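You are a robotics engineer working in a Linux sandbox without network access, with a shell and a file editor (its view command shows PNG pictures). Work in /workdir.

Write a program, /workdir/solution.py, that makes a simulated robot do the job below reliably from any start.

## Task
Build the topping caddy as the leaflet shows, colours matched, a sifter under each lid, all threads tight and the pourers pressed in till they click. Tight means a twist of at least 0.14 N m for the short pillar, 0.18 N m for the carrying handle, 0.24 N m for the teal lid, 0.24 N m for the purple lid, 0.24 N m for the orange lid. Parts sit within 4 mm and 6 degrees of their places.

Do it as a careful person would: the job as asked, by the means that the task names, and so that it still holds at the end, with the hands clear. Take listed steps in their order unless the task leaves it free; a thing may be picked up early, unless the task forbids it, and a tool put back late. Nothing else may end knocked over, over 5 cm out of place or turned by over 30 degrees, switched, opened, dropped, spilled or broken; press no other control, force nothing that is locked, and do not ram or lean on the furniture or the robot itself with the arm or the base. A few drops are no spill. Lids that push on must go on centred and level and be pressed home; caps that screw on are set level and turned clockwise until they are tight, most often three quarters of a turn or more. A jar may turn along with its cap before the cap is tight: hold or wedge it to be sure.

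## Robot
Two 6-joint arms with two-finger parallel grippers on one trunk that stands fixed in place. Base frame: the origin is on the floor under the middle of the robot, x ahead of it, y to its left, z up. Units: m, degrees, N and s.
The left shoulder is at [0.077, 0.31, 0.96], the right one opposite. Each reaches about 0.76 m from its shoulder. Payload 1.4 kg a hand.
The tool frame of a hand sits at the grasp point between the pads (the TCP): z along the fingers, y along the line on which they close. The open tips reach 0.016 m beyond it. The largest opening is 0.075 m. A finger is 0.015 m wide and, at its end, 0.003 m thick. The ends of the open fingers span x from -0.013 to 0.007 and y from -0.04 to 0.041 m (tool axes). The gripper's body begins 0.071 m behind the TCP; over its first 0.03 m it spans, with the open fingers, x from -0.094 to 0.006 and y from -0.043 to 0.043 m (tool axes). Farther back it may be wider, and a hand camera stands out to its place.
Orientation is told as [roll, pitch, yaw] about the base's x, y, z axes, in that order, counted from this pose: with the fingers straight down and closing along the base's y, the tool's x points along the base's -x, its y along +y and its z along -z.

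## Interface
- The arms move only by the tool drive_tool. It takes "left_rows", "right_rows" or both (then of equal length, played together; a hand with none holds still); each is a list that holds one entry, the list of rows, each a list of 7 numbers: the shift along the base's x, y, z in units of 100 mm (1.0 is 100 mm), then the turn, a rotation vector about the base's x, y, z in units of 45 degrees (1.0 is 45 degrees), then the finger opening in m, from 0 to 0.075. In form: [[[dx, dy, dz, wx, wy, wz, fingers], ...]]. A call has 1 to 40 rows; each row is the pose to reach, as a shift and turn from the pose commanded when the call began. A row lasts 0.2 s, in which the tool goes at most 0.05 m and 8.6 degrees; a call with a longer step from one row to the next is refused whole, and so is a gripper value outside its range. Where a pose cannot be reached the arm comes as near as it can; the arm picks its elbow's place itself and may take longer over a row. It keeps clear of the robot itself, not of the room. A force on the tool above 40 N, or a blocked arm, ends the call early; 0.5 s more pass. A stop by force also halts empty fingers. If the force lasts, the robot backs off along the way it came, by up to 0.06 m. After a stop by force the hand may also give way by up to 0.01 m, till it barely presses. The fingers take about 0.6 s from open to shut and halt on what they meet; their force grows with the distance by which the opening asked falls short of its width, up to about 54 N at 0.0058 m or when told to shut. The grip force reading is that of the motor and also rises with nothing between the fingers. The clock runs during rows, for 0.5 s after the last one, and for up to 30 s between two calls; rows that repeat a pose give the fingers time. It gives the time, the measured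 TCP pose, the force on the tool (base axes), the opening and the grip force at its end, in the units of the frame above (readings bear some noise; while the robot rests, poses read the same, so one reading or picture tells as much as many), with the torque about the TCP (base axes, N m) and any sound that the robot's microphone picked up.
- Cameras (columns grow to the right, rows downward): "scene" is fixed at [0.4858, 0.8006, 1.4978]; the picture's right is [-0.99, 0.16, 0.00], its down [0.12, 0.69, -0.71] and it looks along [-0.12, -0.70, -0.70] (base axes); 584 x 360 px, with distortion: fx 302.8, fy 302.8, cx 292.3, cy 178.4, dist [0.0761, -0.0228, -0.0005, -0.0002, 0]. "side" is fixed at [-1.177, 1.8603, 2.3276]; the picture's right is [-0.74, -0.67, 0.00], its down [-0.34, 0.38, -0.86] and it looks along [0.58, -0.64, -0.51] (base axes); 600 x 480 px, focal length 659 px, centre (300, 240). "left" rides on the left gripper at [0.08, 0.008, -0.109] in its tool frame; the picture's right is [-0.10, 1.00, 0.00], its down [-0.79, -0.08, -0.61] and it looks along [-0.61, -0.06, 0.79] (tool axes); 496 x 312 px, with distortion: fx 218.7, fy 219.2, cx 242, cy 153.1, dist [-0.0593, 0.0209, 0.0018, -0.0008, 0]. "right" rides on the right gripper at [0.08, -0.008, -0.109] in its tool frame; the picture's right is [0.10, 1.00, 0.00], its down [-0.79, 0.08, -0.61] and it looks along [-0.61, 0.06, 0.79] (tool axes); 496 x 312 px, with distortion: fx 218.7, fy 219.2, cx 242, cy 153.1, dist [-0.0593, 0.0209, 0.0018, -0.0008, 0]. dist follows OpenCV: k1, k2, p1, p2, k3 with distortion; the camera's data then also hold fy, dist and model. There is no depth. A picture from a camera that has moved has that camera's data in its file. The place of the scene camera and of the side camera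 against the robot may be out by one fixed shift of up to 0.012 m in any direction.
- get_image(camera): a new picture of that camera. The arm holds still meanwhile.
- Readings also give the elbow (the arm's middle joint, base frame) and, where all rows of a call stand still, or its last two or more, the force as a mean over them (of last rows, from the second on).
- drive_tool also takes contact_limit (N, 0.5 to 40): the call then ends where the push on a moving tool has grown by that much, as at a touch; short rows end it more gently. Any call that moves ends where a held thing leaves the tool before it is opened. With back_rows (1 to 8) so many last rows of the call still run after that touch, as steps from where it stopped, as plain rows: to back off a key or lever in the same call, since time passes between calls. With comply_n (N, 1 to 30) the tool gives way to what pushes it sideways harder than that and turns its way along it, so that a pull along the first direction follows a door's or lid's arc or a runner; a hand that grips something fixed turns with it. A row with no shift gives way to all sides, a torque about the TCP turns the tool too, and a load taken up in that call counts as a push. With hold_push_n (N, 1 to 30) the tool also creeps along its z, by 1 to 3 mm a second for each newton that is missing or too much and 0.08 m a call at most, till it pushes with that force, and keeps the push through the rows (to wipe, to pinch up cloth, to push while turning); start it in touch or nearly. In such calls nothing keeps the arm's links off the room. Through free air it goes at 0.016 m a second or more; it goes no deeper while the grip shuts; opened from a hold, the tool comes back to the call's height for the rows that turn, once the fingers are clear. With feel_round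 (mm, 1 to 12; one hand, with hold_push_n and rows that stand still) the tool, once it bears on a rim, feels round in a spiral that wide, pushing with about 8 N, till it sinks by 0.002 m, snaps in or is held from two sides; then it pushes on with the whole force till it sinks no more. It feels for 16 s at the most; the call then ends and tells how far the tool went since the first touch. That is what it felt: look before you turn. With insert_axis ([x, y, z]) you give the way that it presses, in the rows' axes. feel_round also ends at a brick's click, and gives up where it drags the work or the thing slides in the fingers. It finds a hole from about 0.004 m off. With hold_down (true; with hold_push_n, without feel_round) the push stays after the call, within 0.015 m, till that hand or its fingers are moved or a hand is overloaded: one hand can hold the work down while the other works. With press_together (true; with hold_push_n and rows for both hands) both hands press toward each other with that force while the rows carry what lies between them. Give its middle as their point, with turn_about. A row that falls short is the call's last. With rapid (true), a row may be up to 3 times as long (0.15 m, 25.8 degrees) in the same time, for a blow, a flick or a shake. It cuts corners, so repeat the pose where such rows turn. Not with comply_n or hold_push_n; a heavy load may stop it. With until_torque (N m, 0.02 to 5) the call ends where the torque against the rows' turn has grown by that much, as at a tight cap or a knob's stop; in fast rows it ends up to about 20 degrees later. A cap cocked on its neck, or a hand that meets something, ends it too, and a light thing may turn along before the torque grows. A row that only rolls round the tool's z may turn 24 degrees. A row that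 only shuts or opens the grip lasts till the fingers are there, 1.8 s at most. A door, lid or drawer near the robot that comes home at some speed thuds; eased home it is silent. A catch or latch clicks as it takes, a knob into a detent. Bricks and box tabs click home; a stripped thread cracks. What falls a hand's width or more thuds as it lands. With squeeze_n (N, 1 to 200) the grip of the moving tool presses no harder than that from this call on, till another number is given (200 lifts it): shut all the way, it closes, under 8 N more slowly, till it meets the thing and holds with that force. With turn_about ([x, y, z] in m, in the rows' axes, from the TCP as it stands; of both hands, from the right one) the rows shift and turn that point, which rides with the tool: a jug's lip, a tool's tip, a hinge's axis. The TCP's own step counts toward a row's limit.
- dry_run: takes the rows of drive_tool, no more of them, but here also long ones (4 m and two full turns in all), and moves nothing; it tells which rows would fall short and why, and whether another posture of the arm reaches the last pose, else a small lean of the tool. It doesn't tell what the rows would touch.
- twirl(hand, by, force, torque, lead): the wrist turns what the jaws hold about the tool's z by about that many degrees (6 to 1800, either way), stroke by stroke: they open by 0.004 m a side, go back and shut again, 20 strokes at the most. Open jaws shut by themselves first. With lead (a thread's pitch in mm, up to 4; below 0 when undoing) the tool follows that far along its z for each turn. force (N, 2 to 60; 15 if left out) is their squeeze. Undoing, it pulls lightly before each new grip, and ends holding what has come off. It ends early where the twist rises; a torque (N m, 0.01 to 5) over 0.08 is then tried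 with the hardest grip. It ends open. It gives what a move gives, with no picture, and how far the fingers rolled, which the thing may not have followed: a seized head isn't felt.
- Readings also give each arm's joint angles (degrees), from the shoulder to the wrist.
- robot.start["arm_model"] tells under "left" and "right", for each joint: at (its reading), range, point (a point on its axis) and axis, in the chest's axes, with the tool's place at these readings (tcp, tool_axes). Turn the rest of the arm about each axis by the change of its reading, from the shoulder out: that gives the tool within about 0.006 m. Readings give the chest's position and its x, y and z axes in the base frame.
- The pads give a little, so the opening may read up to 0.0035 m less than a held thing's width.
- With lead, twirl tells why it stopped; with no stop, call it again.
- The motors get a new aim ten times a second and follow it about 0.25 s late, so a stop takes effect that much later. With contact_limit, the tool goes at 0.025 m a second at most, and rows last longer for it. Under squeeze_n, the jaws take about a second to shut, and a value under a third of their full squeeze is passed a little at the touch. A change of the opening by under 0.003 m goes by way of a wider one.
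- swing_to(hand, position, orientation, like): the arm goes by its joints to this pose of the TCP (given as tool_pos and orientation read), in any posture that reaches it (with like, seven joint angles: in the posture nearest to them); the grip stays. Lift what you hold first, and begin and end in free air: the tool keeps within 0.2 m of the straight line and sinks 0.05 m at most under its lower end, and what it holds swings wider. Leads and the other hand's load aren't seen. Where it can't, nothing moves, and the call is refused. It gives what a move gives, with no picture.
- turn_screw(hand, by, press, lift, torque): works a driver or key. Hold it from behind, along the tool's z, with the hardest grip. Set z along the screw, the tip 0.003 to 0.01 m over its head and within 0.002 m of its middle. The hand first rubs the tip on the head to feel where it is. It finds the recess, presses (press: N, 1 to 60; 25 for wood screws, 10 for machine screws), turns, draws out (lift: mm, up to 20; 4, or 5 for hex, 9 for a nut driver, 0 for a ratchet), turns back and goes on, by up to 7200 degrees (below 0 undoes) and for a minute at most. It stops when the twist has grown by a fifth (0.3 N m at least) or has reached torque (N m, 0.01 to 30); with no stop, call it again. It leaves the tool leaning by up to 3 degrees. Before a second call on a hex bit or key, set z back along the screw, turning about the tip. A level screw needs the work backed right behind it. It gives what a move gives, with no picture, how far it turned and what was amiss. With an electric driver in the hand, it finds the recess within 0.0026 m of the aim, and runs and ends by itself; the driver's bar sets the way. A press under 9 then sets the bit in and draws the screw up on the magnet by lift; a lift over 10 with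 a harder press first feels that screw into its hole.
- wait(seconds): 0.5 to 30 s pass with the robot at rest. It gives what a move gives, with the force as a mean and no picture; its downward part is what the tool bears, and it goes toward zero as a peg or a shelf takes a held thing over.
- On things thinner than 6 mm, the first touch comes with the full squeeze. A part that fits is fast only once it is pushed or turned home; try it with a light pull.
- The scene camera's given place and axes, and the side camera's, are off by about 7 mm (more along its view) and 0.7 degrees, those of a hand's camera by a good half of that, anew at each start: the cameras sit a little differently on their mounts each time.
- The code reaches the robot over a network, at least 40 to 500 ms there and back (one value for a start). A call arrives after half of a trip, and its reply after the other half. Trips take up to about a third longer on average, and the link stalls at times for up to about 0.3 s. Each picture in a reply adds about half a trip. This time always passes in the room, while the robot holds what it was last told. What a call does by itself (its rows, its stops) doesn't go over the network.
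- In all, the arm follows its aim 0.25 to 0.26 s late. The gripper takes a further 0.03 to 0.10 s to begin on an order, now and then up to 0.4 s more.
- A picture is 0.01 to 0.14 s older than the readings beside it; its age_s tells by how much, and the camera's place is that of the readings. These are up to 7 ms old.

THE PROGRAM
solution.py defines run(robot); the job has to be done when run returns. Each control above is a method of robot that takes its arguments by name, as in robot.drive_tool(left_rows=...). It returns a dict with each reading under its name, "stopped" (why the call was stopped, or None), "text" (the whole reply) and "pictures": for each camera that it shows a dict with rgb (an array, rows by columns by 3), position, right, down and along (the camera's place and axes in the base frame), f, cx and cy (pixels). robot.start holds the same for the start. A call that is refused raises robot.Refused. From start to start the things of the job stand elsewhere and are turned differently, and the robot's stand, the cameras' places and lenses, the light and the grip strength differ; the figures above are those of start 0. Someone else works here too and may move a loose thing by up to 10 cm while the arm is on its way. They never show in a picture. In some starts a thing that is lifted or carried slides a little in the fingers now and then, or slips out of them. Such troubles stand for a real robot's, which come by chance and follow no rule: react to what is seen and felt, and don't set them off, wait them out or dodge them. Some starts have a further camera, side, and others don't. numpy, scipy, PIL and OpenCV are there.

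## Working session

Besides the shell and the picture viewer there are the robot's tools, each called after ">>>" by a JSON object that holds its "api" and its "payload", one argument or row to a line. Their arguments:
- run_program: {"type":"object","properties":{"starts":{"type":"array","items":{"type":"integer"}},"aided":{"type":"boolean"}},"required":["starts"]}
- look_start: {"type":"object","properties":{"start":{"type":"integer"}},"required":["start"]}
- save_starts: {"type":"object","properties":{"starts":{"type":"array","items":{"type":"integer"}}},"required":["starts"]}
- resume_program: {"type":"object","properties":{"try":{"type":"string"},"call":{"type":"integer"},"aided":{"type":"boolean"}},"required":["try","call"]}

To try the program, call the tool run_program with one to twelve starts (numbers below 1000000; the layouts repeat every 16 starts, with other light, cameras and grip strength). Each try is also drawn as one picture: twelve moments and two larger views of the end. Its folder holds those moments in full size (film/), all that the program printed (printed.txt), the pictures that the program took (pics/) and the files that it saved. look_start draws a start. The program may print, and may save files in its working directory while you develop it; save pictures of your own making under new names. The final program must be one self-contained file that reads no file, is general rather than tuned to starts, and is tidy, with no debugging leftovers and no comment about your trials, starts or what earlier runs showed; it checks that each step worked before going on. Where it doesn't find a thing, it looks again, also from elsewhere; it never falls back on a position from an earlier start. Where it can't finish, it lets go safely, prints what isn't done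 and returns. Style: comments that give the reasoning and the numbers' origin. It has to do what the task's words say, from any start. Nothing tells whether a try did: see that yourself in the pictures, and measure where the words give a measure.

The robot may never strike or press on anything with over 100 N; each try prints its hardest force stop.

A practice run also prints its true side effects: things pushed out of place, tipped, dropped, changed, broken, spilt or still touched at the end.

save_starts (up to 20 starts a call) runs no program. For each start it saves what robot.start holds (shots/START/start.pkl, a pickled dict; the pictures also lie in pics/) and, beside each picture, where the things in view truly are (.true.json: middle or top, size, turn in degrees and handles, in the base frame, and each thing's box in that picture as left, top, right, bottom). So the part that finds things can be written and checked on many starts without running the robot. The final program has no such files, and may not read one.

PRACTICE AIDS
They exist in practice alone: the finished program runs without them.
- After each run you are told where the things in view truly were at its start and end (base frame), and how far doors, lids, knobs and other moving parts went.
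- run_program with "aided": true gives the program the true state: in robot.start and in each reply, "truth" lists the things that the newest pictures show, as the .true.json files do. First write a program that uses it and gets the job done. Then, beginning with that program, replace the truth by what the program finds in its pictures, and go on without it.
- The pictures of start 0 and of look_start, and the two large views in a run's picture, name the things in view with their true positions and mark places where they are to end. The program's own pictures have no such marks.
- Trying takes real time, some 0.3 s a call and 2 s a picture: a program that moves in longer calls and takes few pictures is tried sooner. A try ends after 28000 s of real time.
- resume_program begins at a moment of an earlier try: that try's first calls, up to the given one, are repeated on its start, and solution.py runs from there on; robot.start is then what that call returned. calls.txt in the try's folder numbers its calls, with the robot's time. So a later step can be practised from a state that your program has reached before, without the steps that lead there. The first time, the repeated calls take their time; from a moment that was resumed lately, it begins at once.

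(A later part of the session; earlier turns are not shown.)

```bash
cd /workdir; cat src/h_skills.py
```

```text
# -------------------------------------------------------------------- skills

# A part is pinched `height` above its foot, with the point of the pads that lies `depth` beyond the TCP.
Grip = namedtuple('Grip', 'height depth width')
GRIPS = {kind: [Grip(*np.array(g) * MM) for g in grips] for kind, grips in {
    'base': [(43.3, 7, 24.5)], 'pillar': [(19, 7, 24.5)], 'plate': [(17, 8, 30)], 'handle': [(117, 2, 31.4)],
    'cruet': [(82, 0, 46), (127, 6, 23.2)], 'pourer': [(24, 8, 25.2)], 'shaker': [(68, 0, 46)],
    'sifter': [(17.5, 9, 42)], 'lid': [(14, 6, 51.6)], 'closed shaker': [(94, 6, 51.6)]}.items()}
WEIGHTS = {'base': 5, 'pillar': 0.3, 'plate': 1.5, 'handle': 0.4, 'cruet': 1, 'pourer': 0.1, 'shaker': 0.7, 'sifter': 0.1, 'lid': 0.1,
           'closed shaker': 0.9}
LEANS, TURNS = np.arange(0, 86, 7.5) * DEG, np.arange(-120, 121, 7.5) * DEG
STANDOFF = 45 * MM      # from here the hand's camera sees a part just beyond the fingertips
LIFT, HOVER = 30 * MM, 15 * MM      # a part is raised by this much, and brought this high over its entry
# A thread's drag grows over its last 30 degrees, to about 0.12 N m over the asked twist; then comes a hard stop.
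SPARE_TWIST = 0.1       # over the asked twist: the reading holds 0.04 N m of friction and 0.03 of noise
STOP_TWIST = 0.23       # and this much over it is only read at the stop
LONGEST_THREAD = 2600 * DEG     # 4 mm at a pitch of 1 mm, a turn to find its start, and half as much again
TOUCH = 1.5             # N: enough to keep a part down on its seat, too little to shift the base
PLAY = 14 * MM          # the fingers open this much wider than a part
# Where on the bench the cameras look for parts.
STATIONS = {'left': [(0.50, 0.06), (0.39, 0.20), (0.39, 0.32), (0.40, 0.45), (0.58, 0.38)],
            'right': [(0.50, 0.06), (0.39, -0.10), (0.38, -0.22), (0.39, -0.33), (0.55, -0.26), (0.67, -0.12), (0.67, -0.28)]}
SIGHTS = np.array([(0, 58), (30, 48), (-30, 62), (50, 40), (-50, 40)]) * DEG     # heading and elevation, round by round

Hold = namedtuple('Hold', 'arm grip lean heading')


def hold_pose(hold, foot, turn=0.0):
    """The tool pose in which a hand holds an upright part whose foot is at that point."""
    T = hand_pose(foot + Z * hold.grip.height, hold.heading + turn, hold.lean)
    return shifted(T, -hold.grip.depth * T[:3, 2])


def backed_off(T, way=STANDOFF):
    """T drawn back halfway between straight up and along the fingers."""
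    return shifted(T, way * unit(Z - T[:3, 2]))


def opening(grip):
    return min(grip.width + PLAY, OPEN)


def strokes(comfort):
    """For each of TURNS, how far the hand can go on clockwise from there."""
    runs = np.zeros(len(TURNS))
    for i in range(1, len(TURNS)):
        runs[i] = (runs[i - 1] + TURNS[i] - TURNS[i - 1]) * (min(comfort[i - 1], comfort[i]) > 0.3)
    return runs


class Seat(namedtuple('Seat', 'parent at rest entry play torque')):
    """Where a part's foot belongs on its parent. It comes to lie `rest` above that before it is screwed
    or pressed home; `entry` above it, the two are just clear of each other. It goes in from `play` to the side."""

    def world(self, above=0.0):
        return (self.parent.world() if self.parent else pose()) @ pose(self.at + Z * above)

    def offset(self, part):
        """The part's foot in the seat's frame."""
        return apply(inverse(self.world()), part.world()[:3, 3])


class Worker(Mover):
    """Picks parts up and brings them to their seats."""

    def glance(self, arm, point, *wishes, **more):
        """Looks at a point, if the camera can get there."""
        with suppress(NoWay):
            return self.look_at(arm, point, *wishes, **more)
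        return {}

    def nearer_arm(self, point):
        return self.left if point[1] > 0.03 else self.right

    def survey(self):
        """Looks over the bench until each part has been seen from two places. A part that got lost
        is looked for first where it was."""
        for turn, elevation in SIGHTS:
            for arm in self.arms:
                lost = [p.world()[:2, 3] for p in self.missing() if p.sightings and self.nearer_arm(p.middle()) is arm]
                for x, y in lost:
                    if self.missing():
                        self.glance(arm, (x, y, TABLE + 0.03), 0.33, turn, elevation)
                self.confirm(arm, turn)
            for arm in self.arms:
                for x, y in STATIONS[arm.side]:
                    if self.missing():
                        self.glance(arm, (x, y, TABLE + 0.03), 0.28, turn, elevation)
                self.confirm(arm, turn)
            if all(p.known and p.sightings > 1 for p in self.parts):
                return
        raise Trouble('not found: ' + ', '.join(p.name for p in self.parts if not p.known or p.sightings < 2))

    def confirm(self, arm, turn):
        """Takes a closer look at the parts on this arm's side that have been seen only once."""
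        for part in self.parts:
            if part.known and part.sightings < 2 and self.nearer_arm(part.middle()) is arm:
                if not self.glance(arm, part.middle(), 0.2 + part.shape.size / 2, turn + 15 * DEG, ignore=[part]).get(part):
                    part.known = False
        self.park(arm)

    def comfort(self, arm, paths, width, ignore, support):
        """For paths (n, steps, 4, 4): 1 where all along there is room to spare, down to 0 where there is none."""
        q = arm.solve(paths)
        score = np.minimum(arm.room(q).min(1) / (10 * DEG), 1)
        for step in range(paths.shape[1]):
            ok = score > 0
            if ok.any():
                score[ok] = np.minimum(score[ok], self.clearance(arm, q[ok, step], width, ignore, support) / (12 * MM))
        return score

    def holds_at(self, arm, grip, part, foot, rise, support):
        """The comfort of each hold (lean, turn) on a part at `foot` that is to rise or sink by `rise`."""
        T = [hold_pose(Hold(arm, grip, lean, arm.bearing(foot) + turn), foot) for lean in LEANS for turn in TURNS]
        paths = np.array([[S, shifted(S, Z * rise), backed_off(S, STANDOFF / 2), backed_off(S)] for S in T])
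        score = self.comfort(arm, paths, opening(grip), self.family(part) + [self.other(arm)], support).reshape(len(LEANS), -1)
        return score - (score > 0) * 0.03 * (TURNS / (60 * DEG)) ** 2

    def rise(self, part):
        """How far a part has to be lifted to be free."""
        return max(LIFT, part.seat.entry + HOVER - part.seat.offset(part)[2]) if part.parent else LIFT

    def merit(self, hold, part, comfort):
        """The hand's own camera judges a fit best at a middling lean. What has failed before counts less."""
        failures = sum(h.arm is hold.arm and abs(h.lean - hold.lean) < 10 * DEG for h in part.tried)
        return comfort * (1 - 0.2 * ((hold.lean - 33 * DEG) / (40 * DEG)) ** 2) * 0.6 ** failures

    def plan(self, part, seat):
        """The best holds, for taking a part and for setting it on its seat, and their score. Both have the same lean."""
        best, foot, goal = (0, None, None), part.world()[:3, 3], seat.world()[:3, 3]
        for arm, grip in product(self.arms, GRIPS[part.shape.kind]):
            take = self.holds_at(arm, grip, part, foot, self.rise(part), part.parent or self.rack)
            if part is self.pillar:
                take[:, np.abs(wrap(arm.bearing(foot) + TURNS - yaw_of(part.world()), PILLAR.symmetry)) > 8 * DEG] = 0
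            if take.max() <= 0:
                continue
            give = self.holds_at(arm, grip, part, goal, seat.entry + HOVER, seat.parent)
            for i, lean in enumerate(LEANS):
                pairs, runs = np.minimum(take[i][:, None], give[i]), strokes(give[i])
                turn = arm.bearing(goal) + TURNS - (arm.bearing(foot) + TURNS)[:, None]
                if part is self.plate:      # it has to arrive with its holes over the pockets
                    pairs[np.abs(wrap(turn + yaw_of(part.world()) - yaw_of(seat.world()), np.pi)) > 4 * DEG] = 0
                if seat.torque:             # the thread should catch in the first stroke
                    pairs = pairs * np.minimum(runs / (90 * DEG), 1) ** 0.5
                a, b = np.unravel_index(pairs.argmax(), pairs.shape)
                hold = Hold(arm, grip, lean, arm.bearing(foot) + TURNS[a])
                score = self.merit(hold, part, pairs[a, b])
                if score > best[0]:
                    best = score, hold, hold._replace(heading=arm.bearing(goal) + TURNS[b])
        self.note('plan', part, *best)  # DEV
        return best

    def fingers(self, arm, width, **options):
        """Opens or shuts the fingers without moving the arm."""
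        return self.send(arm, [arm.command], width, **options)

    def grasp(self, hold, part):
        """Shuts the hand on a part, which the pads centre and square up between them."""
        arm, grip = hold.arm, hold.grip
        self.fingers(arm, 0.0)
        if not -5 * MM < arm.width - grip.width < 2 * MM:
            raise Trouble(f'the fingers closed to {arm.width / MM:.0f} mm on the {part.name}')

    def take_over(self, hold, part):
        """From now on the part rides with the hand, its axis midway between the pads."""
        arm, grip = hold.arm, hold.grip
        part.hand_over(arm, np.r_[0.4 * MM, 3 * MM, 0.4 * MM, 2 * DEG, 0.5 * DEG, 2 * DEG])
        axis = part.local[:3, 2]
        J = np.zeros((2, len(self.belief.cov)))
        J[:, part.slot] = lever(axis * grip.height)[1], lever(axis)[1] - np.eye(6)[1]
        self.belief.observe(J, -np.array([apply(part.local, Z * grip.height)[1], axis[1]]), [0.25 * MM, 0.3 * DEG])
        arm.held, arm.in_hand, arm.pinch, arm.load = part, part.local, arm.width, WEIGHTS[part.shape.kind]

    def allow_slip(self, arm, scale):
        """A held part may slide along the pads, mostly downward, and swing between them."""
        swing = lever(arm.held.local[:3, 3] - Z * 6 * MM) @ np.r_[0, 0, 0, Y]
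        modes = np.array([np.r_[arm.world()[2, :3], 0, 0, 0] * MM, swing * 0.8 * DEG, np.eye(6)[0] * 0.2 * MM, np.eye(6)[2] * 0.2 * MM])
        self.belief.cov[arm.held.slot, arm.held.slot] += scale ** 2 * modes.T @ modes

    def check_held(self, arm, eye=None):
        """Looks at the held part, and again with more doubt if it is not as it was. Gives what was seen."""
        for scale in (1, 6):
            self.allow_slip(arm, scale)
            seen = self.look(eye or arm, [arm.held])
            if seen[arm.held] is not False:
                break
        return seen

    def approach(self, hold, part):
        """Brings the open hand to a part, makes sure by sight that it is still there, and shuts the fingers on it."""
        arm = hold.arm
        part.tried.append(hold)
        self.park(self.other(arm))
        self.travel(arm, backed_off(hold_pose(hold, part.world()[:3, 3])), opening(hold.grip))
        for doubt in (0, 6):
            self.belief.loosen(part.bottom().slot, spread(doubt, 0, 0, doubt))
            seen = self.look(arm, self.family(part))
            if any(seen.get(p) for p in self.family(part.bottom())):
                break
        else:
            part.known = part.parent is not None
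            raise Trouble(f'the {part.name} is not where it was')
        T = hold_pose(hold, part.world()[:3, 3])
        self.glide(arm, backed_off(T, 25 * MM))
        self.glide(arm, T, 0.04)
        self.settle(arm, T, 1.6 * MM)
        self.grasp(hold, part)

    def pick(self, hold, part):
        arm, rise = hold.arm, self.rise(part)
        self.approach(hold, part)
        arm.origin = hold, part.world()
        self.take_over(hold, part)
        self.glide(arm, shifted(arm.world(), Z * rise), 0.04)

    def tool_for(self, part, seat, heading):
        """The tool pose that puts the held part at `seat`, turned about its axis to suit the hand's heading."""
        T = seat @ inverse(part.local)
        turn = wrap(heading - heading_of(T))
        if part in (self.base, self.plate):     # these have to face the way that is asked
            turn -= wrap(turn, part.shape.symmetry)
        return turned(T, seat[:3, 3], seat[:3, 2] * turn)

    def doubt(self, part, seat):
        """How unsure it is where the part's foot is over its seat: the largest spread, and its heading."""
        spreads, ways = np.linalg.eigh(self.covariance(part, seat.parent)[:2, :2])
        return np.sqrt(spreads[1]), np.arctan2(ways[1, 1], ways[0, 1])

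    def line_up(self, hold, part, seat, least_views):
        """Lines the held part up over its seat. A camera tells little along its line of sight, so if need be
        the other hand's camera goes to look across the way that is least sure."""
        arm, watcher = hold.arm, self.other(hold.arm)
        caddy, point = self.family(self.base), seat.world(seat.entry + 5 * MM)[:3, 3]
        seen = self.check_held(arm)
        there = any(seen.get(p) for p in caddy)
        for views in range(3):
            doubt, way = self.doubt(part, seat)
            self.note('doubt', doubt, way)  # DEV
            if there and views >= least_views and doubt < seat.play * 0.6:
                break
            seen = self.glance(watcher, point, 0.18, way + np.pi / 2 - watcher.bearing(point), 30 * DEG,
                               ignore=[part, seat.parent], radius=min(part.shape.radius, 25 * MM))
            there = there or any(seen.get(p) for p in caddy)
            if self.doubt(part, seat)[0] > 0.9 * doubt:     # another look from there would not help
                break
        self.park(watcher)      # the robot would not let the holding wrist sink close by it
        if not there:
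            raise Trouble('the caddy is not where it was')
        T = self.tool_for(part, seat.world(seat.entry + 4 * MM), hold.heading)
        self.glide(arm, T, 0.03)
        self.settle(arm, T, min(seat.play * 0.7, 1.2 * MM))

    def stir(self, arm, T, radius):
        """Presses lightly while the hand spirals out from T and back, so that a part on a rim finds its hole."""
        t = np.linspace(0, 1, 38)[1:, None]
        spiral = radius * np.minimum(t / 0.8, (1 - t) / 0.2) * (X * np.cos(8 * np.pi * t) + Y * np.sin(8 * np.pi * t))
        self.drive(arm, arm.solve([shifted(T, v) for v in spiral]), wrench=np.r_[-Z * TOUCH, 0, 0, 0])

    def lower(self, hold, part, seat):
        """Lets the part down in short steps, so that it never bears hard on a rim. True if it got all the way."""
        arm, top = hold.arm, seat.entry + 4 * MM
        for height in np.linspace(top, seat.rest, int((top - seat.rest) / (13 * MM)) + 2)[1:]:
            self.glide(arm, self.tool_for(part, seat.world(height - 3 * MM), hold.heading), 0.025, wrench=np.zeros(6))
            for radius in (3 * MM, 5.5 * MM, None):
                self.note('lowered', arm, part, seat, height)  # DEV
                above = seat.offset(part)[2]
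                if above < height + 2.2 * MM:
                    break
                if not radius:
                    return False
                self.stir(arm, self.tool_for(part, seat.world(above - 1.5 * MM), hold.heading), radius)
        return True

    def insert(self, hold, part, seat):
        """Carries the held part to its seat and lets it down there. If it stays on a rim, it is lifted and aimed anew."""
        arm = hold.arm
        self.travel(arm, self.tool_for(part, seat.world(seat.entry + HOVER), hold.heading))
        for attempt in range(4):
            self.line_up(hold, part, seat, attempt > 0)
            if self.lower(hold, part, seat):
                return self.set_in(arm, seat)
            self.glide(arm, self.tool_for(part, seat.world(seat.entry + 8 * MM), hold.heading), 0.03)
            self.belief.loosen(part.slot, spread(1, 1, 0.5, 0.5))
            self.belief.loosen(seat.parent.slot, spread(1, 0.1, 0.1, 0.3))
        raise Trouble(f'the {part.name} does not go in')

    def set_in(self, arm, seat):
        """The held part has got down to its seat, which from here on tells where it is."""
        part, across = arm.held, seat.play / MM / 3
        self.belief.observe(part.relative_jacobian(seat.parent)[:3], seat.world(seat.rest)[:3, 3] - part.world()[:3, 3],
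                            spread(2 * across, 2, 0, 0)[:3])
        self.take_as_seated(part, seat, across)
        arm.held = None

    def take_as_seated(self, part, seat, across):
        """Puts a part on its seat in the belief. It sinks by `rest` as it is fastened, and turns if it has a thread."""
        yaw = yaw_of(inverse(seat.world()) @ part.world())
        part.put(seat.parent, upright(seat.at + Z * seat.rest / 2, yaw), spread(across, 0.3 + seat.rest / MM / 4, 0.4, 15 if seat.torque else 2))
        part.seat = seat

    def relax(self, arm):
        """Stops pushing and bearing, so that the arm will not spring off when the fingers open."""
        arm.load = 0.0
        self.glide(arm, arm.world(), wrench=np.zeros(6))

    def open_hand(self, hold):
        self.relax(hold.arm)
        self.fingers(hold.arm, opening(hold.grip))

    def wind(self, arm, axis, angle, speed, wrench, lead_in=0, **options):
        """Turns the hand about the upright through the point `axis`, at `speed` (rad/s), after `lead_in` rows at rest."""
        n = int(abs(angle) / (speed * ROW)) + 1
        poses = [turned(arm.world(), axis, Z * angle * t) for t in np.r_[[0] * lead_in, np.arange(1, n + 1) / n, 1, 1]]
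        return self.drive(arm, arm.solve(poses), wrench=wrench, **options)

    def stroke(self, hold, part):
        """The hold from which the hand can turn the seated part farthest, and the heading at which it ends."""
        arm, foot = hold.arm, part.world()[:3, 3]
        comfort = self.holds_at(arm, hold.grip, part, foot, 0, part.parent)
        runs = np.minimum([strokes(row) for row in comfort], 135 * DEG)
        i, k = np.unravel_index(np.argmax(runs - 0.5 * np.abs(LEANS - hold.lean)[:, None] - 0.05 * np.abs(TURNS - runs / 2)), runs.shape)
        if not runs[i, k]:
            raise Trouble(f'there is no room to turn the {part.name}')
        start = arm.bearing(foot) + TURNS[k]
        return hold._replace(lean=LEANS[i], heading=start), start - runs[i, k]

    def feel(self, hold, part):
        """The soft arm gives way to a seated part until the pads are centred on it, which tells where its axis is."""
        arm, up = hold.arm, part.world()[:3, 2] * hold.grip.height
        across, way = arm.world()[:3, 1], part.world()[:3, 3] + up - arm.world()[:3, 3]
        self.belief.loosen((part.parent if part.shape.kind == 'lid' else self.base).slot, spread(0.5, 0, 0, 0.2))
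        J = across @ (lever(up) @ part.relative_jacobian(arm))[:3]
        self.belief.observe(J[None], np.array([-way @ across]), [0.5 * MM])
        self.note('feel', way @ across)  # DEV

    def regrip(self, hold, part):
        arm = hold.arm
        self.open_hand(hold)
        self.glide(arm, hold_pose(hold, part.world()[:3, 3]), 0.09)
        self.grasp(hold, part)
        self.feel(hold, part)

    def tighten(self, arm, part, end):
        """Turns on in short steps till the thread is at its stop. False if it still runs or the stroke ends."""
        twist, firm, begun = 0.0, 0, heading_of(arm.world())
        while wrap(heading_of(arm.world()) - end) > 0 and wrap(begun - heading_of(arm.world())) < 60 * DEG:
            step = (6 if twist < part.seat.torque + SPARE_TWIST else 4) * DEG
            reply = self.wind(arm, part.world()[:3, 3], -step, 20 * DEG, np.r_[0, 0, 0, 0, 0, -max(twist, 0)])
            twist = reply[arm.side + '_ft_torque'][2]
            self.note('twist', arm, part, twist)  # DEV
            firm += twist > part.seat.torque + SPARE_TWIST
            if twist > part.seat.torque + STOP_TWIST or firm > 4:
                return True
        return False

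    def first_stroke(self, hold, part):
        """The heading up to which the hand can turn a seated part as it holds it now."""
        arm, foot = hold.arm, part.world()[:3, 3]
        comfort = self.holds_at(arm, hold.grip, part, foot, 0, part.parent)[np.argmin(np.abs(LEANS - hold.lean))]
        return hold.heading - strokes(comfort)[np.argmin(np.abs(TURNS + arm.bearing(foot) - hold.heading))]

    def screw(self, hold, part, end, next_stroke, push=TOUCH):
        """Turns a part clockwise, stroke by stroke, until it is tight. The first stroke ends at the heading `end`."""
        arm, run = hold.arm, 0.0
        while run < LONGEST_THREAD:
            run += max(wrap(heading_of(arm.world()) - end), 45 * DEG)
            while wrap(heading_of(arm.world()) - end) > 8 * DEG:
                reply = self.wind(arm, part.world()[:3, 3], wrap(end - heading_of(arm.world())), 35 * DEG,
                                  np.r_[0, 0, -push, 0, 0, 0], until_torque=0.2)
                self.note('stroke', arm, part)  # DEV
                self.feel(hold, part)
                if not reply['stopped']:
                    break
                if self.tighten(arm, part, end):
                    self.fasten(arm, part)
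                    return hold
            hold, end = next_stroke
            self.regrip(hold, part)
        raise Trouble(f'the {part.name} does not get tight')

    def fasten(self, arm, part):
        """The part is home now, and the pillar has turned to where the pads hold it best."""
        part.put(part.parent, upright(part.seat.at, heading_of(arm.world()) - yaw_of(part.parent.world())), spread(0.3, 0.3, 0.3, 4))
        part.fast = True

    def leave(self, hold, part):
        """Lets go of a part, draws back and looks at it."""
        self.open_hand(hold)
        self.belief.loosen(part.bottom().slot, spread(1, 0, 0, 0.5))
        self.glide(hold.arm, backed_off(hold.arm.world()))
        return self.look(hold.arm, self.family(part))

    def set_down(self, hold, part, T):
        """Stands the held part on the bench or in the rack, at the pose T, and keeps hold of it."""
        arm = hold.arm
        self.travel(arm, self.tool_for(part, shifted(T, Z * LIFT), hold.heading))
        self.check_held(arm)
        self.settle(arm, self.tool_for(part, shifted(T, Z * 20 * MM), hold.heading))
        self.glide(arm, self.tool_for(part, shifted(T, -Z * 3 * MM), hold.heading), 0.025, wrench=np.zeros(6))
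        self.belief.observe(part.jacobian()[2:3], T[2:3, 3] - part.world()[2, 3], [2 * MM])
        part.hand_over(None, spread(1, 0, 0, 1))
        self.belief.replace(part.slot, np.eye(len(self.belief.cov))[part.slot] * np.c_[[1, 1, 0, 0, 0, 1]], spread(0, 0.3, 0.2, 0))
        part.local, arm.held = upright(np.r_[part.world()[:2, 3], T[2, 3]], yaw_of(part.world())), None

    def free_spots(self, part):
        """Places on the bench with room round them, the best first."""
        spots = np.array([(x, y, TABLE) for x in np.arange(0.35, 0.6, 0.04) for y in np.arange(-0.36, 0.4, 0.04)])
        gaps = np.min([p.shape.footprint(apply(inverse(p.world()), spots)) for p in self.things() if p.bottom() is not part], 0)
        order = np.argsort(np.abs(spots[:, 1]) / 4 - np.minimum(gaps, 0.08))
        return spots[order[gaps[order] > part.shape.radius + 10 * MM]]

    def stage(self, part, seat):
        """Moves a part to a free spot from which it can be taken to its seat."""
        here = part.local
        for spot in self.free_spots(part)[:12]:
            part.local = pose(spot)
            onward = self.plan(part, seat)[0]
            part.local = here
            score, take, give = self.plan(part, Seat(None, spot, 0, LIFT - HOVER, 0, 0)) if onward else (0, None, None)
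            if score:
                self.pick(take, part)
                self.set_down(give, part, pose(spot))
                return self.leave(give, part)
        raise Trouble(f'neither arm can take the {part.name} to its place')

    def put_back(self, arm):
        """Returns the held part to where it came from or, failing that, to any free spot."""
        part, (hold, T) = arm.held, arm.origin
        if arm.room(arm.solve(self.tool_for(part, T, hold.heading))) < 0:       # then the picture of it has misled
            part.put(arm, arm.in_hand, spread(2, 2, 3, 3))
        if part.seat:
            return self.insert(hold, part, part.seat)
        for place in [T] + [upright(spot) for spot in self.free_spots(part)]:
            with suppress(NoWay):
                return self.set_down(hold if place is T else hold._replace(heading=arm.bearing(place[:3, 3])), part, place)
        raise Trouble(f'there is nowhere to put the {part.name} down')

    def let_go(self, arm):
        """Frees a hand, whatever it was doing."""
        if arm.held:
            self.put_back(arm)
        if self.clearance(arm, arm.posture()[None])[0] < MARGIN:
            self.relax(arm)
            if arm.aim < arm.width - MM:
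                self.fingers(arm, min(arm.width + PLAY, OPEN))
            with suppress(NoWay):
                self.glide(arm, backed_off(arm.world()), 0.04)
```

```bash
cd /workdir; cat src/i_job.py
```

```text
# ----------------------------------------------------------------------- job

# Where the base is moved to (x, y, turn). There both arms reach every pocket, with room to turn the lids.
WORK_PLACE = np.array([0.43, -0.03, -103 * DEG])
LID_PUSH = np.array([4.0, 9.0])     # N along the fingers and down: then a shaker stays put while its thread runs
LID_RUN = 680 * DEG     # how far a lid turns before it is snug
FOOT_GRIP = Grip(16 * MM, 6 * MM, 45.4 * MM)    # so low on a shaker, one hand leaves the other room at the lid
# The hand at the lid turns through this much. Its heading stays 120 to 240 degrees from that of the hand
# at the foot, which keeps the two 12 mm apart.
LAST_STROKE = 50 * DEG
FACINGS = np.array([170, 190, 205, 220, 240]) * DEG
TRIES = 6               # at each step
Meeting = namedtuple('Meeting', 'foot heading facing')
# `seat` gives the part's seat when the time has come; `on_the_way` is done while it is in the air, `finish` once it lies there.
Step = namedtuple('Step', 'part seat finish on_the_way', defaults=(None, None))


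class Undone(Trouble):
    """The step before this one has to be done again."""


def seat_mm(parent, at, rest, entry, play, torque=0.0):
    return Seat(parent, np.array(at) * MM, rest * MM, entry * MM, play * MM, torque)


class Job(Worker):
    """The leaflet's steps, in its order."""

    done = 0        # how many of them

    def pocket(self, colour):
        """A jar is aimed midway between its pocket and the plate's hole over it."""
        pocket = np.r_[POCKETS[colour], POCKET_FLOOR] * MM
        holes = apply(self.plate.local, np.c_[HOLES, np.zeros(len(HOLES))])[:, :2]
        hole = holes[np.linalg.norm(holes - pocket[:2], axis=1).argmin()]
        return seat_mm(self.base, np.r_[(pocket[:2] + hole) / 2, pocket[2]] / MM, 0, 43, 3)

    def steps(self):
        """Heights are in mm, from the parts' models; the twists are those that the task asks for."""
        def on(*seat):
            return lambda: seat_mm(*seat)

        def pocket(colour):
            return lambda: self.pocket(colour)

        # The middle jar of a row goes in first, while there is room on both sides of it.
        oils, spices = ('red', 'green', 'yellow'), ('purple', 'orange', 'teal')
        yield Step(self.pillar, on(self.base, (0, 0, 24.3), 4, 10, 1.2, 0.14), self.screw_in)
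        yield Step(self.base, None, self.move_base)
        yield Step(self.plate, on(self.base, (0, 0, 50.3), 0, 31, 1.6))
        yield Step(self.handle, on(self.plate, (0, 0, 22), 4, 9, 1.2, 0.18), self.screw_in)
        for c in oils:
            yield Step(self.cruets[c], pocket(c))
        for c in oils:
            yield Step(self.pourers[c], on(self.cruets[c], (0, 0, 120.6), 9, 14, 2), self.press)
        for c in spices:
            yield Step(self.shakers[c], pocket(c))
        for c, sifter in zip(spices, self.sifters):
            yield Step(sifter, on(self.shakers[c], (0, 0, 79.4), 0, 8, 1.6))
        # A shaker spins in its pocket long before its lid is tight, and there is no room there for a second hand.
        # So the lid is run down in place, and the shaker is lifted out for the last twist and put back.
        for c in spices:
            yield Step(self.lids[c], on(self.shakers[c], (0, 0, 80), 3.5, 18, 1.6, 0.24), self.run_down)
            yield Step(self.shakers[c], pocket(c), on_the_way=self.tighten_aloft)

    def work_place(self):
        """The pose for the base that is nearest to WORK_PLACE and clear of all else, or its present one if that will do."""
        others = np.vstack([apply(p.world(), p.shape.skin) for p in self.things() if p.bottom() is not self.base])
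        others = np.unique(np.round(others[:, :2] / (4 * MM)), axis=0) * 4 * MM @ [1, 1j]
        now = np.r_[self.base.world()[:2, 3], WORK_PLACE[2] + wrap(yaw_of(self.base.world()) - WORK_PLACE[2])]
        places = np.array([now, *(WORK_PLACE + np.array(list(product(range(-3, 9), range(-4, 11), range(-5, 10)))) * [10 * MM, 10 * MM, 4 * DEG])])
        gaps = []
        for x, y, turn in places:
            local = (others - complex(x, y)) * np.exp(-1j * turn)
            gaps.append(np.hypot(*np.maximum(np.abs([local.real, local.imag]) - BOARD[0, :, None] * MM, 0)).min())
        cost = (((places - WORK_PLACE) / [25 * MM, 35 * MM, 12 * DEG]) ** 2).sum(1) + (np.maximum(22 * MM - np.array(gaps), 0) / (9 * MM)) ** 2
        cost[1:] += np.where(np.array(gaps[1:]) > 8 * MM, 0.7, np.inf)
        x, y, turn = places[np.argmin(cost)]
        return upright((x, y, TABLE), turn)

    def move_base(self):
        """The tight pillar serves as a knob by which to carry the base to the work place. Dragged, the base would unscrew."""
        base, pillar, goal = self.base, self.pillar, self.work_place()
        turn = wrap(yaw_of(goal) - yaw_of(base.world()))
        if length(goal[:2, 3] - base.world()[:2, 3]) < MM and abs(turn) < DEG:
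            return
        best = 0, None
        for arm in self.arms:
            holds = [Hold(arm, GRIPS['base'][0], lean, yaw_of(pillar.world()) + k * PILLAR.symmetry) for lean in LEANS[2:7] for k in range(6)]
            ends = [[hold_pose(h, base.world()[:3, 3]), hold_pose(h, goal[:3, 3], turn)] for h in holds]
            paths = np.array([[S for T in poses for S in (T, backed_off(T))] for poses in ends])
            for hold, score in zip(holds, self.comfort(arm, paths, opening(holds[0].grip), [base, pillar, self.other(arm)], None)):
                best = max(best, (self.merit(hold, base, score - 0.05 * abs(wrap(hold.heading - arm.bearing(goal[:3, 3])))), hold), key=lambda b: b[0])
        self.note('plan', base, best[0], best[1], best[1] and best[1]._replace(heading=best[1].heading + turn))  # DEV
        hold = best[1]
        if not hold:
            raise Trouble('neither arm can move the base')
        self.pick(hold, base)
        self.set_down(hold._replace(heading=hold.heading + turn), base, goal)
        self.belief.loosen(base.slot, spread(1, 0, 0, 2))
        if not self.leave(hold, base)[base]:
            raise Trouble('the base is not where it was put')

    def screw_in(self, hold, part):
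        self.feel(hold, part)
        hold = self.screw(hold, part, self.first_stroke(hold, part), self.stroke(hold, part))
        # At the stop the base may turn along, and the plate may be dragged round a little.
        self.belief.loosen(self.base.slot, spread(1, 0, 0, 6 if part is self.pillar else 2))
        self.belief.loosen(self.plate.slot, spread(0.3, 0, 0, 2))
        return hold

    def press(self, hold, pourer):
        """Presses a pourer in, harder and harder (N) till it has snapped, and once more."""
        arm = hold.arm
        for push in (3, 6, 9, 12):
            snapped = self.snaps
            self.drive(arm, arm.solve([arm.world()] * 3), wrench=np.r_[0, 0, -push, 0, 0, 0])
            self.note('press', arm, pourer, pourer.seat, push)  # DEV
            if snapped and push > 3:
                self.fasten(arm, pourer)
                return hold
        raise Trouble(f'the {pourer.name} does not snap in')

    def run_down(self, hold, lid):
        """Runs a lid down its thread while the shaker stands in its pocket."""
        shaker = lid.parent
        self.parts = [p for p in self.parts if p is lid or p.parent is not shaker]      # the sifter is out of sight now
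        self.feel(hold, lid)
        arm, end, next_stroke, run = hold.arm, self.first_stroke(hold, lid), self.stroke(hold, lid), 0.0
        for _ in range(30):
            begun = heading_of(arm.world())
            if wrap(begun - end) > 8 * DEG:
                ahead = rot(Z * (begun + wrap(end - begun) / 2)) @ X
                self.wind(arm, lid.world()[:3, 3], wrap(end - begun), 35 * DEG, np.r_[LID_PUSH @ [ahead, -Z], 0, 0, 0], 2)
                self.note('stroke', arm, lid)  # DEV
                run += wrap(begun - heading_of(arm.world()))
            if run > LID_RUN:
                break
            hold, end = next_stroke
            self.regrip(hold, lid)
        lid.put(shaker, pose(lid.seat.at), spread(0.3, 0.5, 0.3, 15))
        self.parts.remove(lid)      # from now on the two are seen, and taken, as one
        shaker.shape = closed_shaker_shape(lid.shape.material)
        return hold

    def meeting(self, hold, shaker):
        """Where the shaker can hang by its lid, as low as may be, for the other hand to take it by the foot."""
        arm, helper = hold.arm, self.other(hold.arm)
        options = [Meeting(np.array([x, y, TABLE + z]), -helper.sign * heading * DEG, facing) for z, heading, x, y, facing in product(
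            (0.13, 0.16, 0.19, 0.22, 0.25), (105, 90, 75, 60), (0.33, 0.36, 0.39), (-0.08, -0.04, 0, 0.04, 0.08), FACINGS)]
        ignore = self.family(shaker) + self.arms
        low = [hold_pose(Hold(helper, FOOT_GRIP, np.pi / 2, m.heading), m.foot) for m in options]
        score = self.comfort(helper, np.array([[T, shifted(T, -STANDOFF * T[:3, 2])] for T in low]), opening(FOOT_GRIP), ignore, None)
        high = [[hold_pose(hold._replace(heading=m.heading + m.facing - a), m.foot) for a in (0, LAST_STROKE)] for m in options]
        score = np.minimum(score, self.comfort(arm, np.array(high), opening(hold.grip), ignore, None))
        for p in self.things():
            if p not in ignore:
                gaps = p.shape.distance(apply(inverse(p.world()), np.array([m.foot for m in options]))) - shaker.shape.radius
                score = np.minimum(score, gaps / MARGIN)
        best = np.argmax(score - (score > 0) * [m.foot[2] - TABLE + 0.2 * abs(m.facing - np.pi - LAST_STROKE / 2) for m in options]
                         + (score > 0))
        self.note('meeting', score[best], options[best])  # DEV
        if score[best] <= 0:
            raise Trouble(f'there is no room for both hands on the {shaker.name}')
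        return options[best]

    def tighten_aloft(self, whole, shaker):
        """One hand has lifted the shaker by its lid; the other holds its foot against the last twist."""
        arm, helper, lid = whole.arm, self.other(whole.arm), self.lids[shaker.shape.material]
        if lid.fast:
            return
        meeting = self.meeting(whole, shaker)
        top = whole._replace(grip=GRIPS['lid'][0], heading=meeting.heading + meeting.facing)
        low, end = Hold(helper, FOOT_GRIP, np.pi / 2, meeting.heading), top.heading - LAST_STROKE
        self.travel(arm, self.tool_for(shaker, pose(meeting.foot), top.heading))
        T = hold_pose(low, shaker.world()[:3, 3])
        self.travel(helper, shifted(T, -STANDOFF * T[:3, 2]), opening(FOOT_GRIP))
        self.check_held(arm, helper)
        try:
            T = hold_pose(low, shaker.world()[:3, 3])
            self.glide(helper, T, 0.04)
            self.settle(helper, T)
            self.fingers(helper, 0.0)
            if helper.width < FOOT_GRIP.width / 2:
                self.lid_came_off(arm, lid)
            self.take_over(low, shaker)
            arm.held, arm.load = None, 0.0
            self.checkpoint('both', (top, end, whole, low))  # DEV
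            self.screw(top, lid, end, (top, end), 0.0)
        finally:
            if helper.held:
                self.glide(arm, arm.world(), wrench=np.zeros(6))
                self.grasp(top, lid)
                self.take_over(whole, shaker)
                helper.held = None
            self.open_hand(low)
            self.glide(helper, shifted(helper.world(), -STANDOFF * helper.world()[:3, 2]))
        self.check_held(arm, helper)
        self.park(helper)

    def lid_came_off(self, arm, lid):
        """The hand has only the lid, and the shaker still stands in its pocket."""
        shaker = lid.parent
        lid.hand_over(arm, spread(0.3, 0.3, 0.3, 0))
        self.parts.append(lid)
        shaker.shape = shaker_shape(lid.shape.material)
        shaker.put(self.base, pose(shaker.seat.at), spread(1, 0.3, 0.4, 15))
        arm.held, arm.origin = lid, (arm.origin[0]._replace(grip=GRIPS['lid'][0]), lid.seat.world())
        raise Undone(f'the {shaker.name} does not hang from its lid')

    def check_seated(self, part, seen):
        """A part that is not fastened has to be seen on its seat."""
        for turn in (0, 40 * DEG):
            if not any(seen.get(p) for p in self.family(part)):
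                self.belief.loosen(part.slot, spread(2, 3, 2, 5))
                seen = self.glance(self.nearer_arm(part.middle()), part.middle(), 0.2 + part.shape.size / 2, turn, ignore=self.family(part))
        if not any(seen.get(p) for p in self.family(part)):
            raise Trouble(f'the {part.name} is not on its seat')
        # The task allows 4 mm and 6 degrees. The jars only pass the plate if it is turned by under 2 degrees.
        askew = part is self.plate and abs(wrap(yaw_of(part.local), np.pi)) > 1.5 * DEG
        if askew or length(part.seat.offset(part)) > 4 * MM or tilt_of(part.local) > 5 * DEG:
            raise Trouble(f'the {part.name} does not sit right')

    def fit(self, step):
        """Does a step, or what is left of it."""
        if not step.seat:
            return step.finish()
        part, seat = step.part, step.seat()
        score, take, hold = self.plan(part, seat)
        if not score and not part.seat:
            self.stage(part, seat)
            score, take, hold = self.plan(part, seat)
        if not score:
            raise Trouble(f'neither arm can get at the {part.name}')
        if part.seat and step.finish:
            self.approach(hold, part)
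        else:
            self.pick(take, part)
            if step.on_the_way:
                step.on_the_way(hold, part)
            self.insert(hold, part, seat)
        self.checkpoint('in', hold)  # DEV
        if step.finish:
            hold = step.finish(hold, part)
        seen = self.leave(hold, part)
        if not step.finish:
            self.check_seated(part, seen)

    def free_hands(self):
        for arm in sorted(self.arms, key=lambda a: a.held is not None):
            self.let_go(arm)
            with suppress(NoWay):
                self.park(arm)

    def seek_on_seat(self, part, seat):
        """A part that slipped may have fallen onto its seat."""
        below = part.local
        self.take_as_seated(part, seat, 1.5)
        part.known, part.sightings = True, 1
        for turn in (0, 40 * DEG):
            seen = self.glance(self.nearer_arm(part.middle()), part.middle(), 0.2 + part.shape.size / 2, turn, ignore=self.family(part))
            if any(seen.get(p) for p in self.family(part)):
                part.sightings = 2
                return
        part.put(None, below, LOOSE)
        part.known, part.seat = False, None

    def recover(self, step):
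        """Frees the hands, makes sure of the caddy and of the part at hand, and finds whatever is lost."""
        self.free_hands()
        base, part = self.base, step.part
        for doubt, turn in ((3, 0), (8, 30 * DEG), (20, -30 * DEG)):
            self.belief.loosen(base.slot, spread(doubt, 0, 0, 2 + doubt / 3))
            seen = self.glance(self.nearer_arm(base.middle()), base.middle(), 0.33, turn, ignore=self.family(base))
            if seen.get(base) or seen.get(self.plate) and self.plate.seat:
                break
        else:
            base.known = False
        if step.seat and base.known and not part.known:
            self.seek_on_seat(part, step.seat())
        elif part.known and part.bottom() is not base:
            self.belief.loosen(part.slot, spread(4, 0, 0, 4))
            part.sightings = 1
        self.survey()

    def build(self):
        """Works through the steps. Where one goes wrong, the scene is looked over and the step is taken up again."""
        steps, troubles, shaken = list(self.steps()), Counter(), False
        self.survey()
        self.checkpoint('survey')  # DEV
        while self.done < len(steps):
            step = steps[self.done]
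            try:
                if shaken:
                    self.recover(step)
                self.fit(step)
            except Trouble as trouble:
                troubles[step] += 1
                if troubles[step] == TRIES:
                    raise
                print(f'{trouble}; trying again')
                self.note('trouble', trouble)  # DEV
                self.done, shaken = self.done - isinstance(trouble, Undone), True
            else:
                self.done, shaken, self.snaps, step.part.tried = self.done + 1, False, 0, []
                self.note('done', step.part)  # DEV

    def checkpoint(self, *what):  # DEV
        pass  # DEV


def run(robot):
    job = Job(robot)
    try:
        job.build()
        print('the caddy is built')
    except Trouble as trouble:
        print(f'giving up: {trouble}')
        print('not done:', ', '.join(dict.fromkeys(step.part.name for step in list(job.steps())[job.done:])))
    for _ in range(3):
        try:
            return job.free_hands()
        except Trouble as trouble:
            print(f'could not get the hands clear: {trouble}')
```

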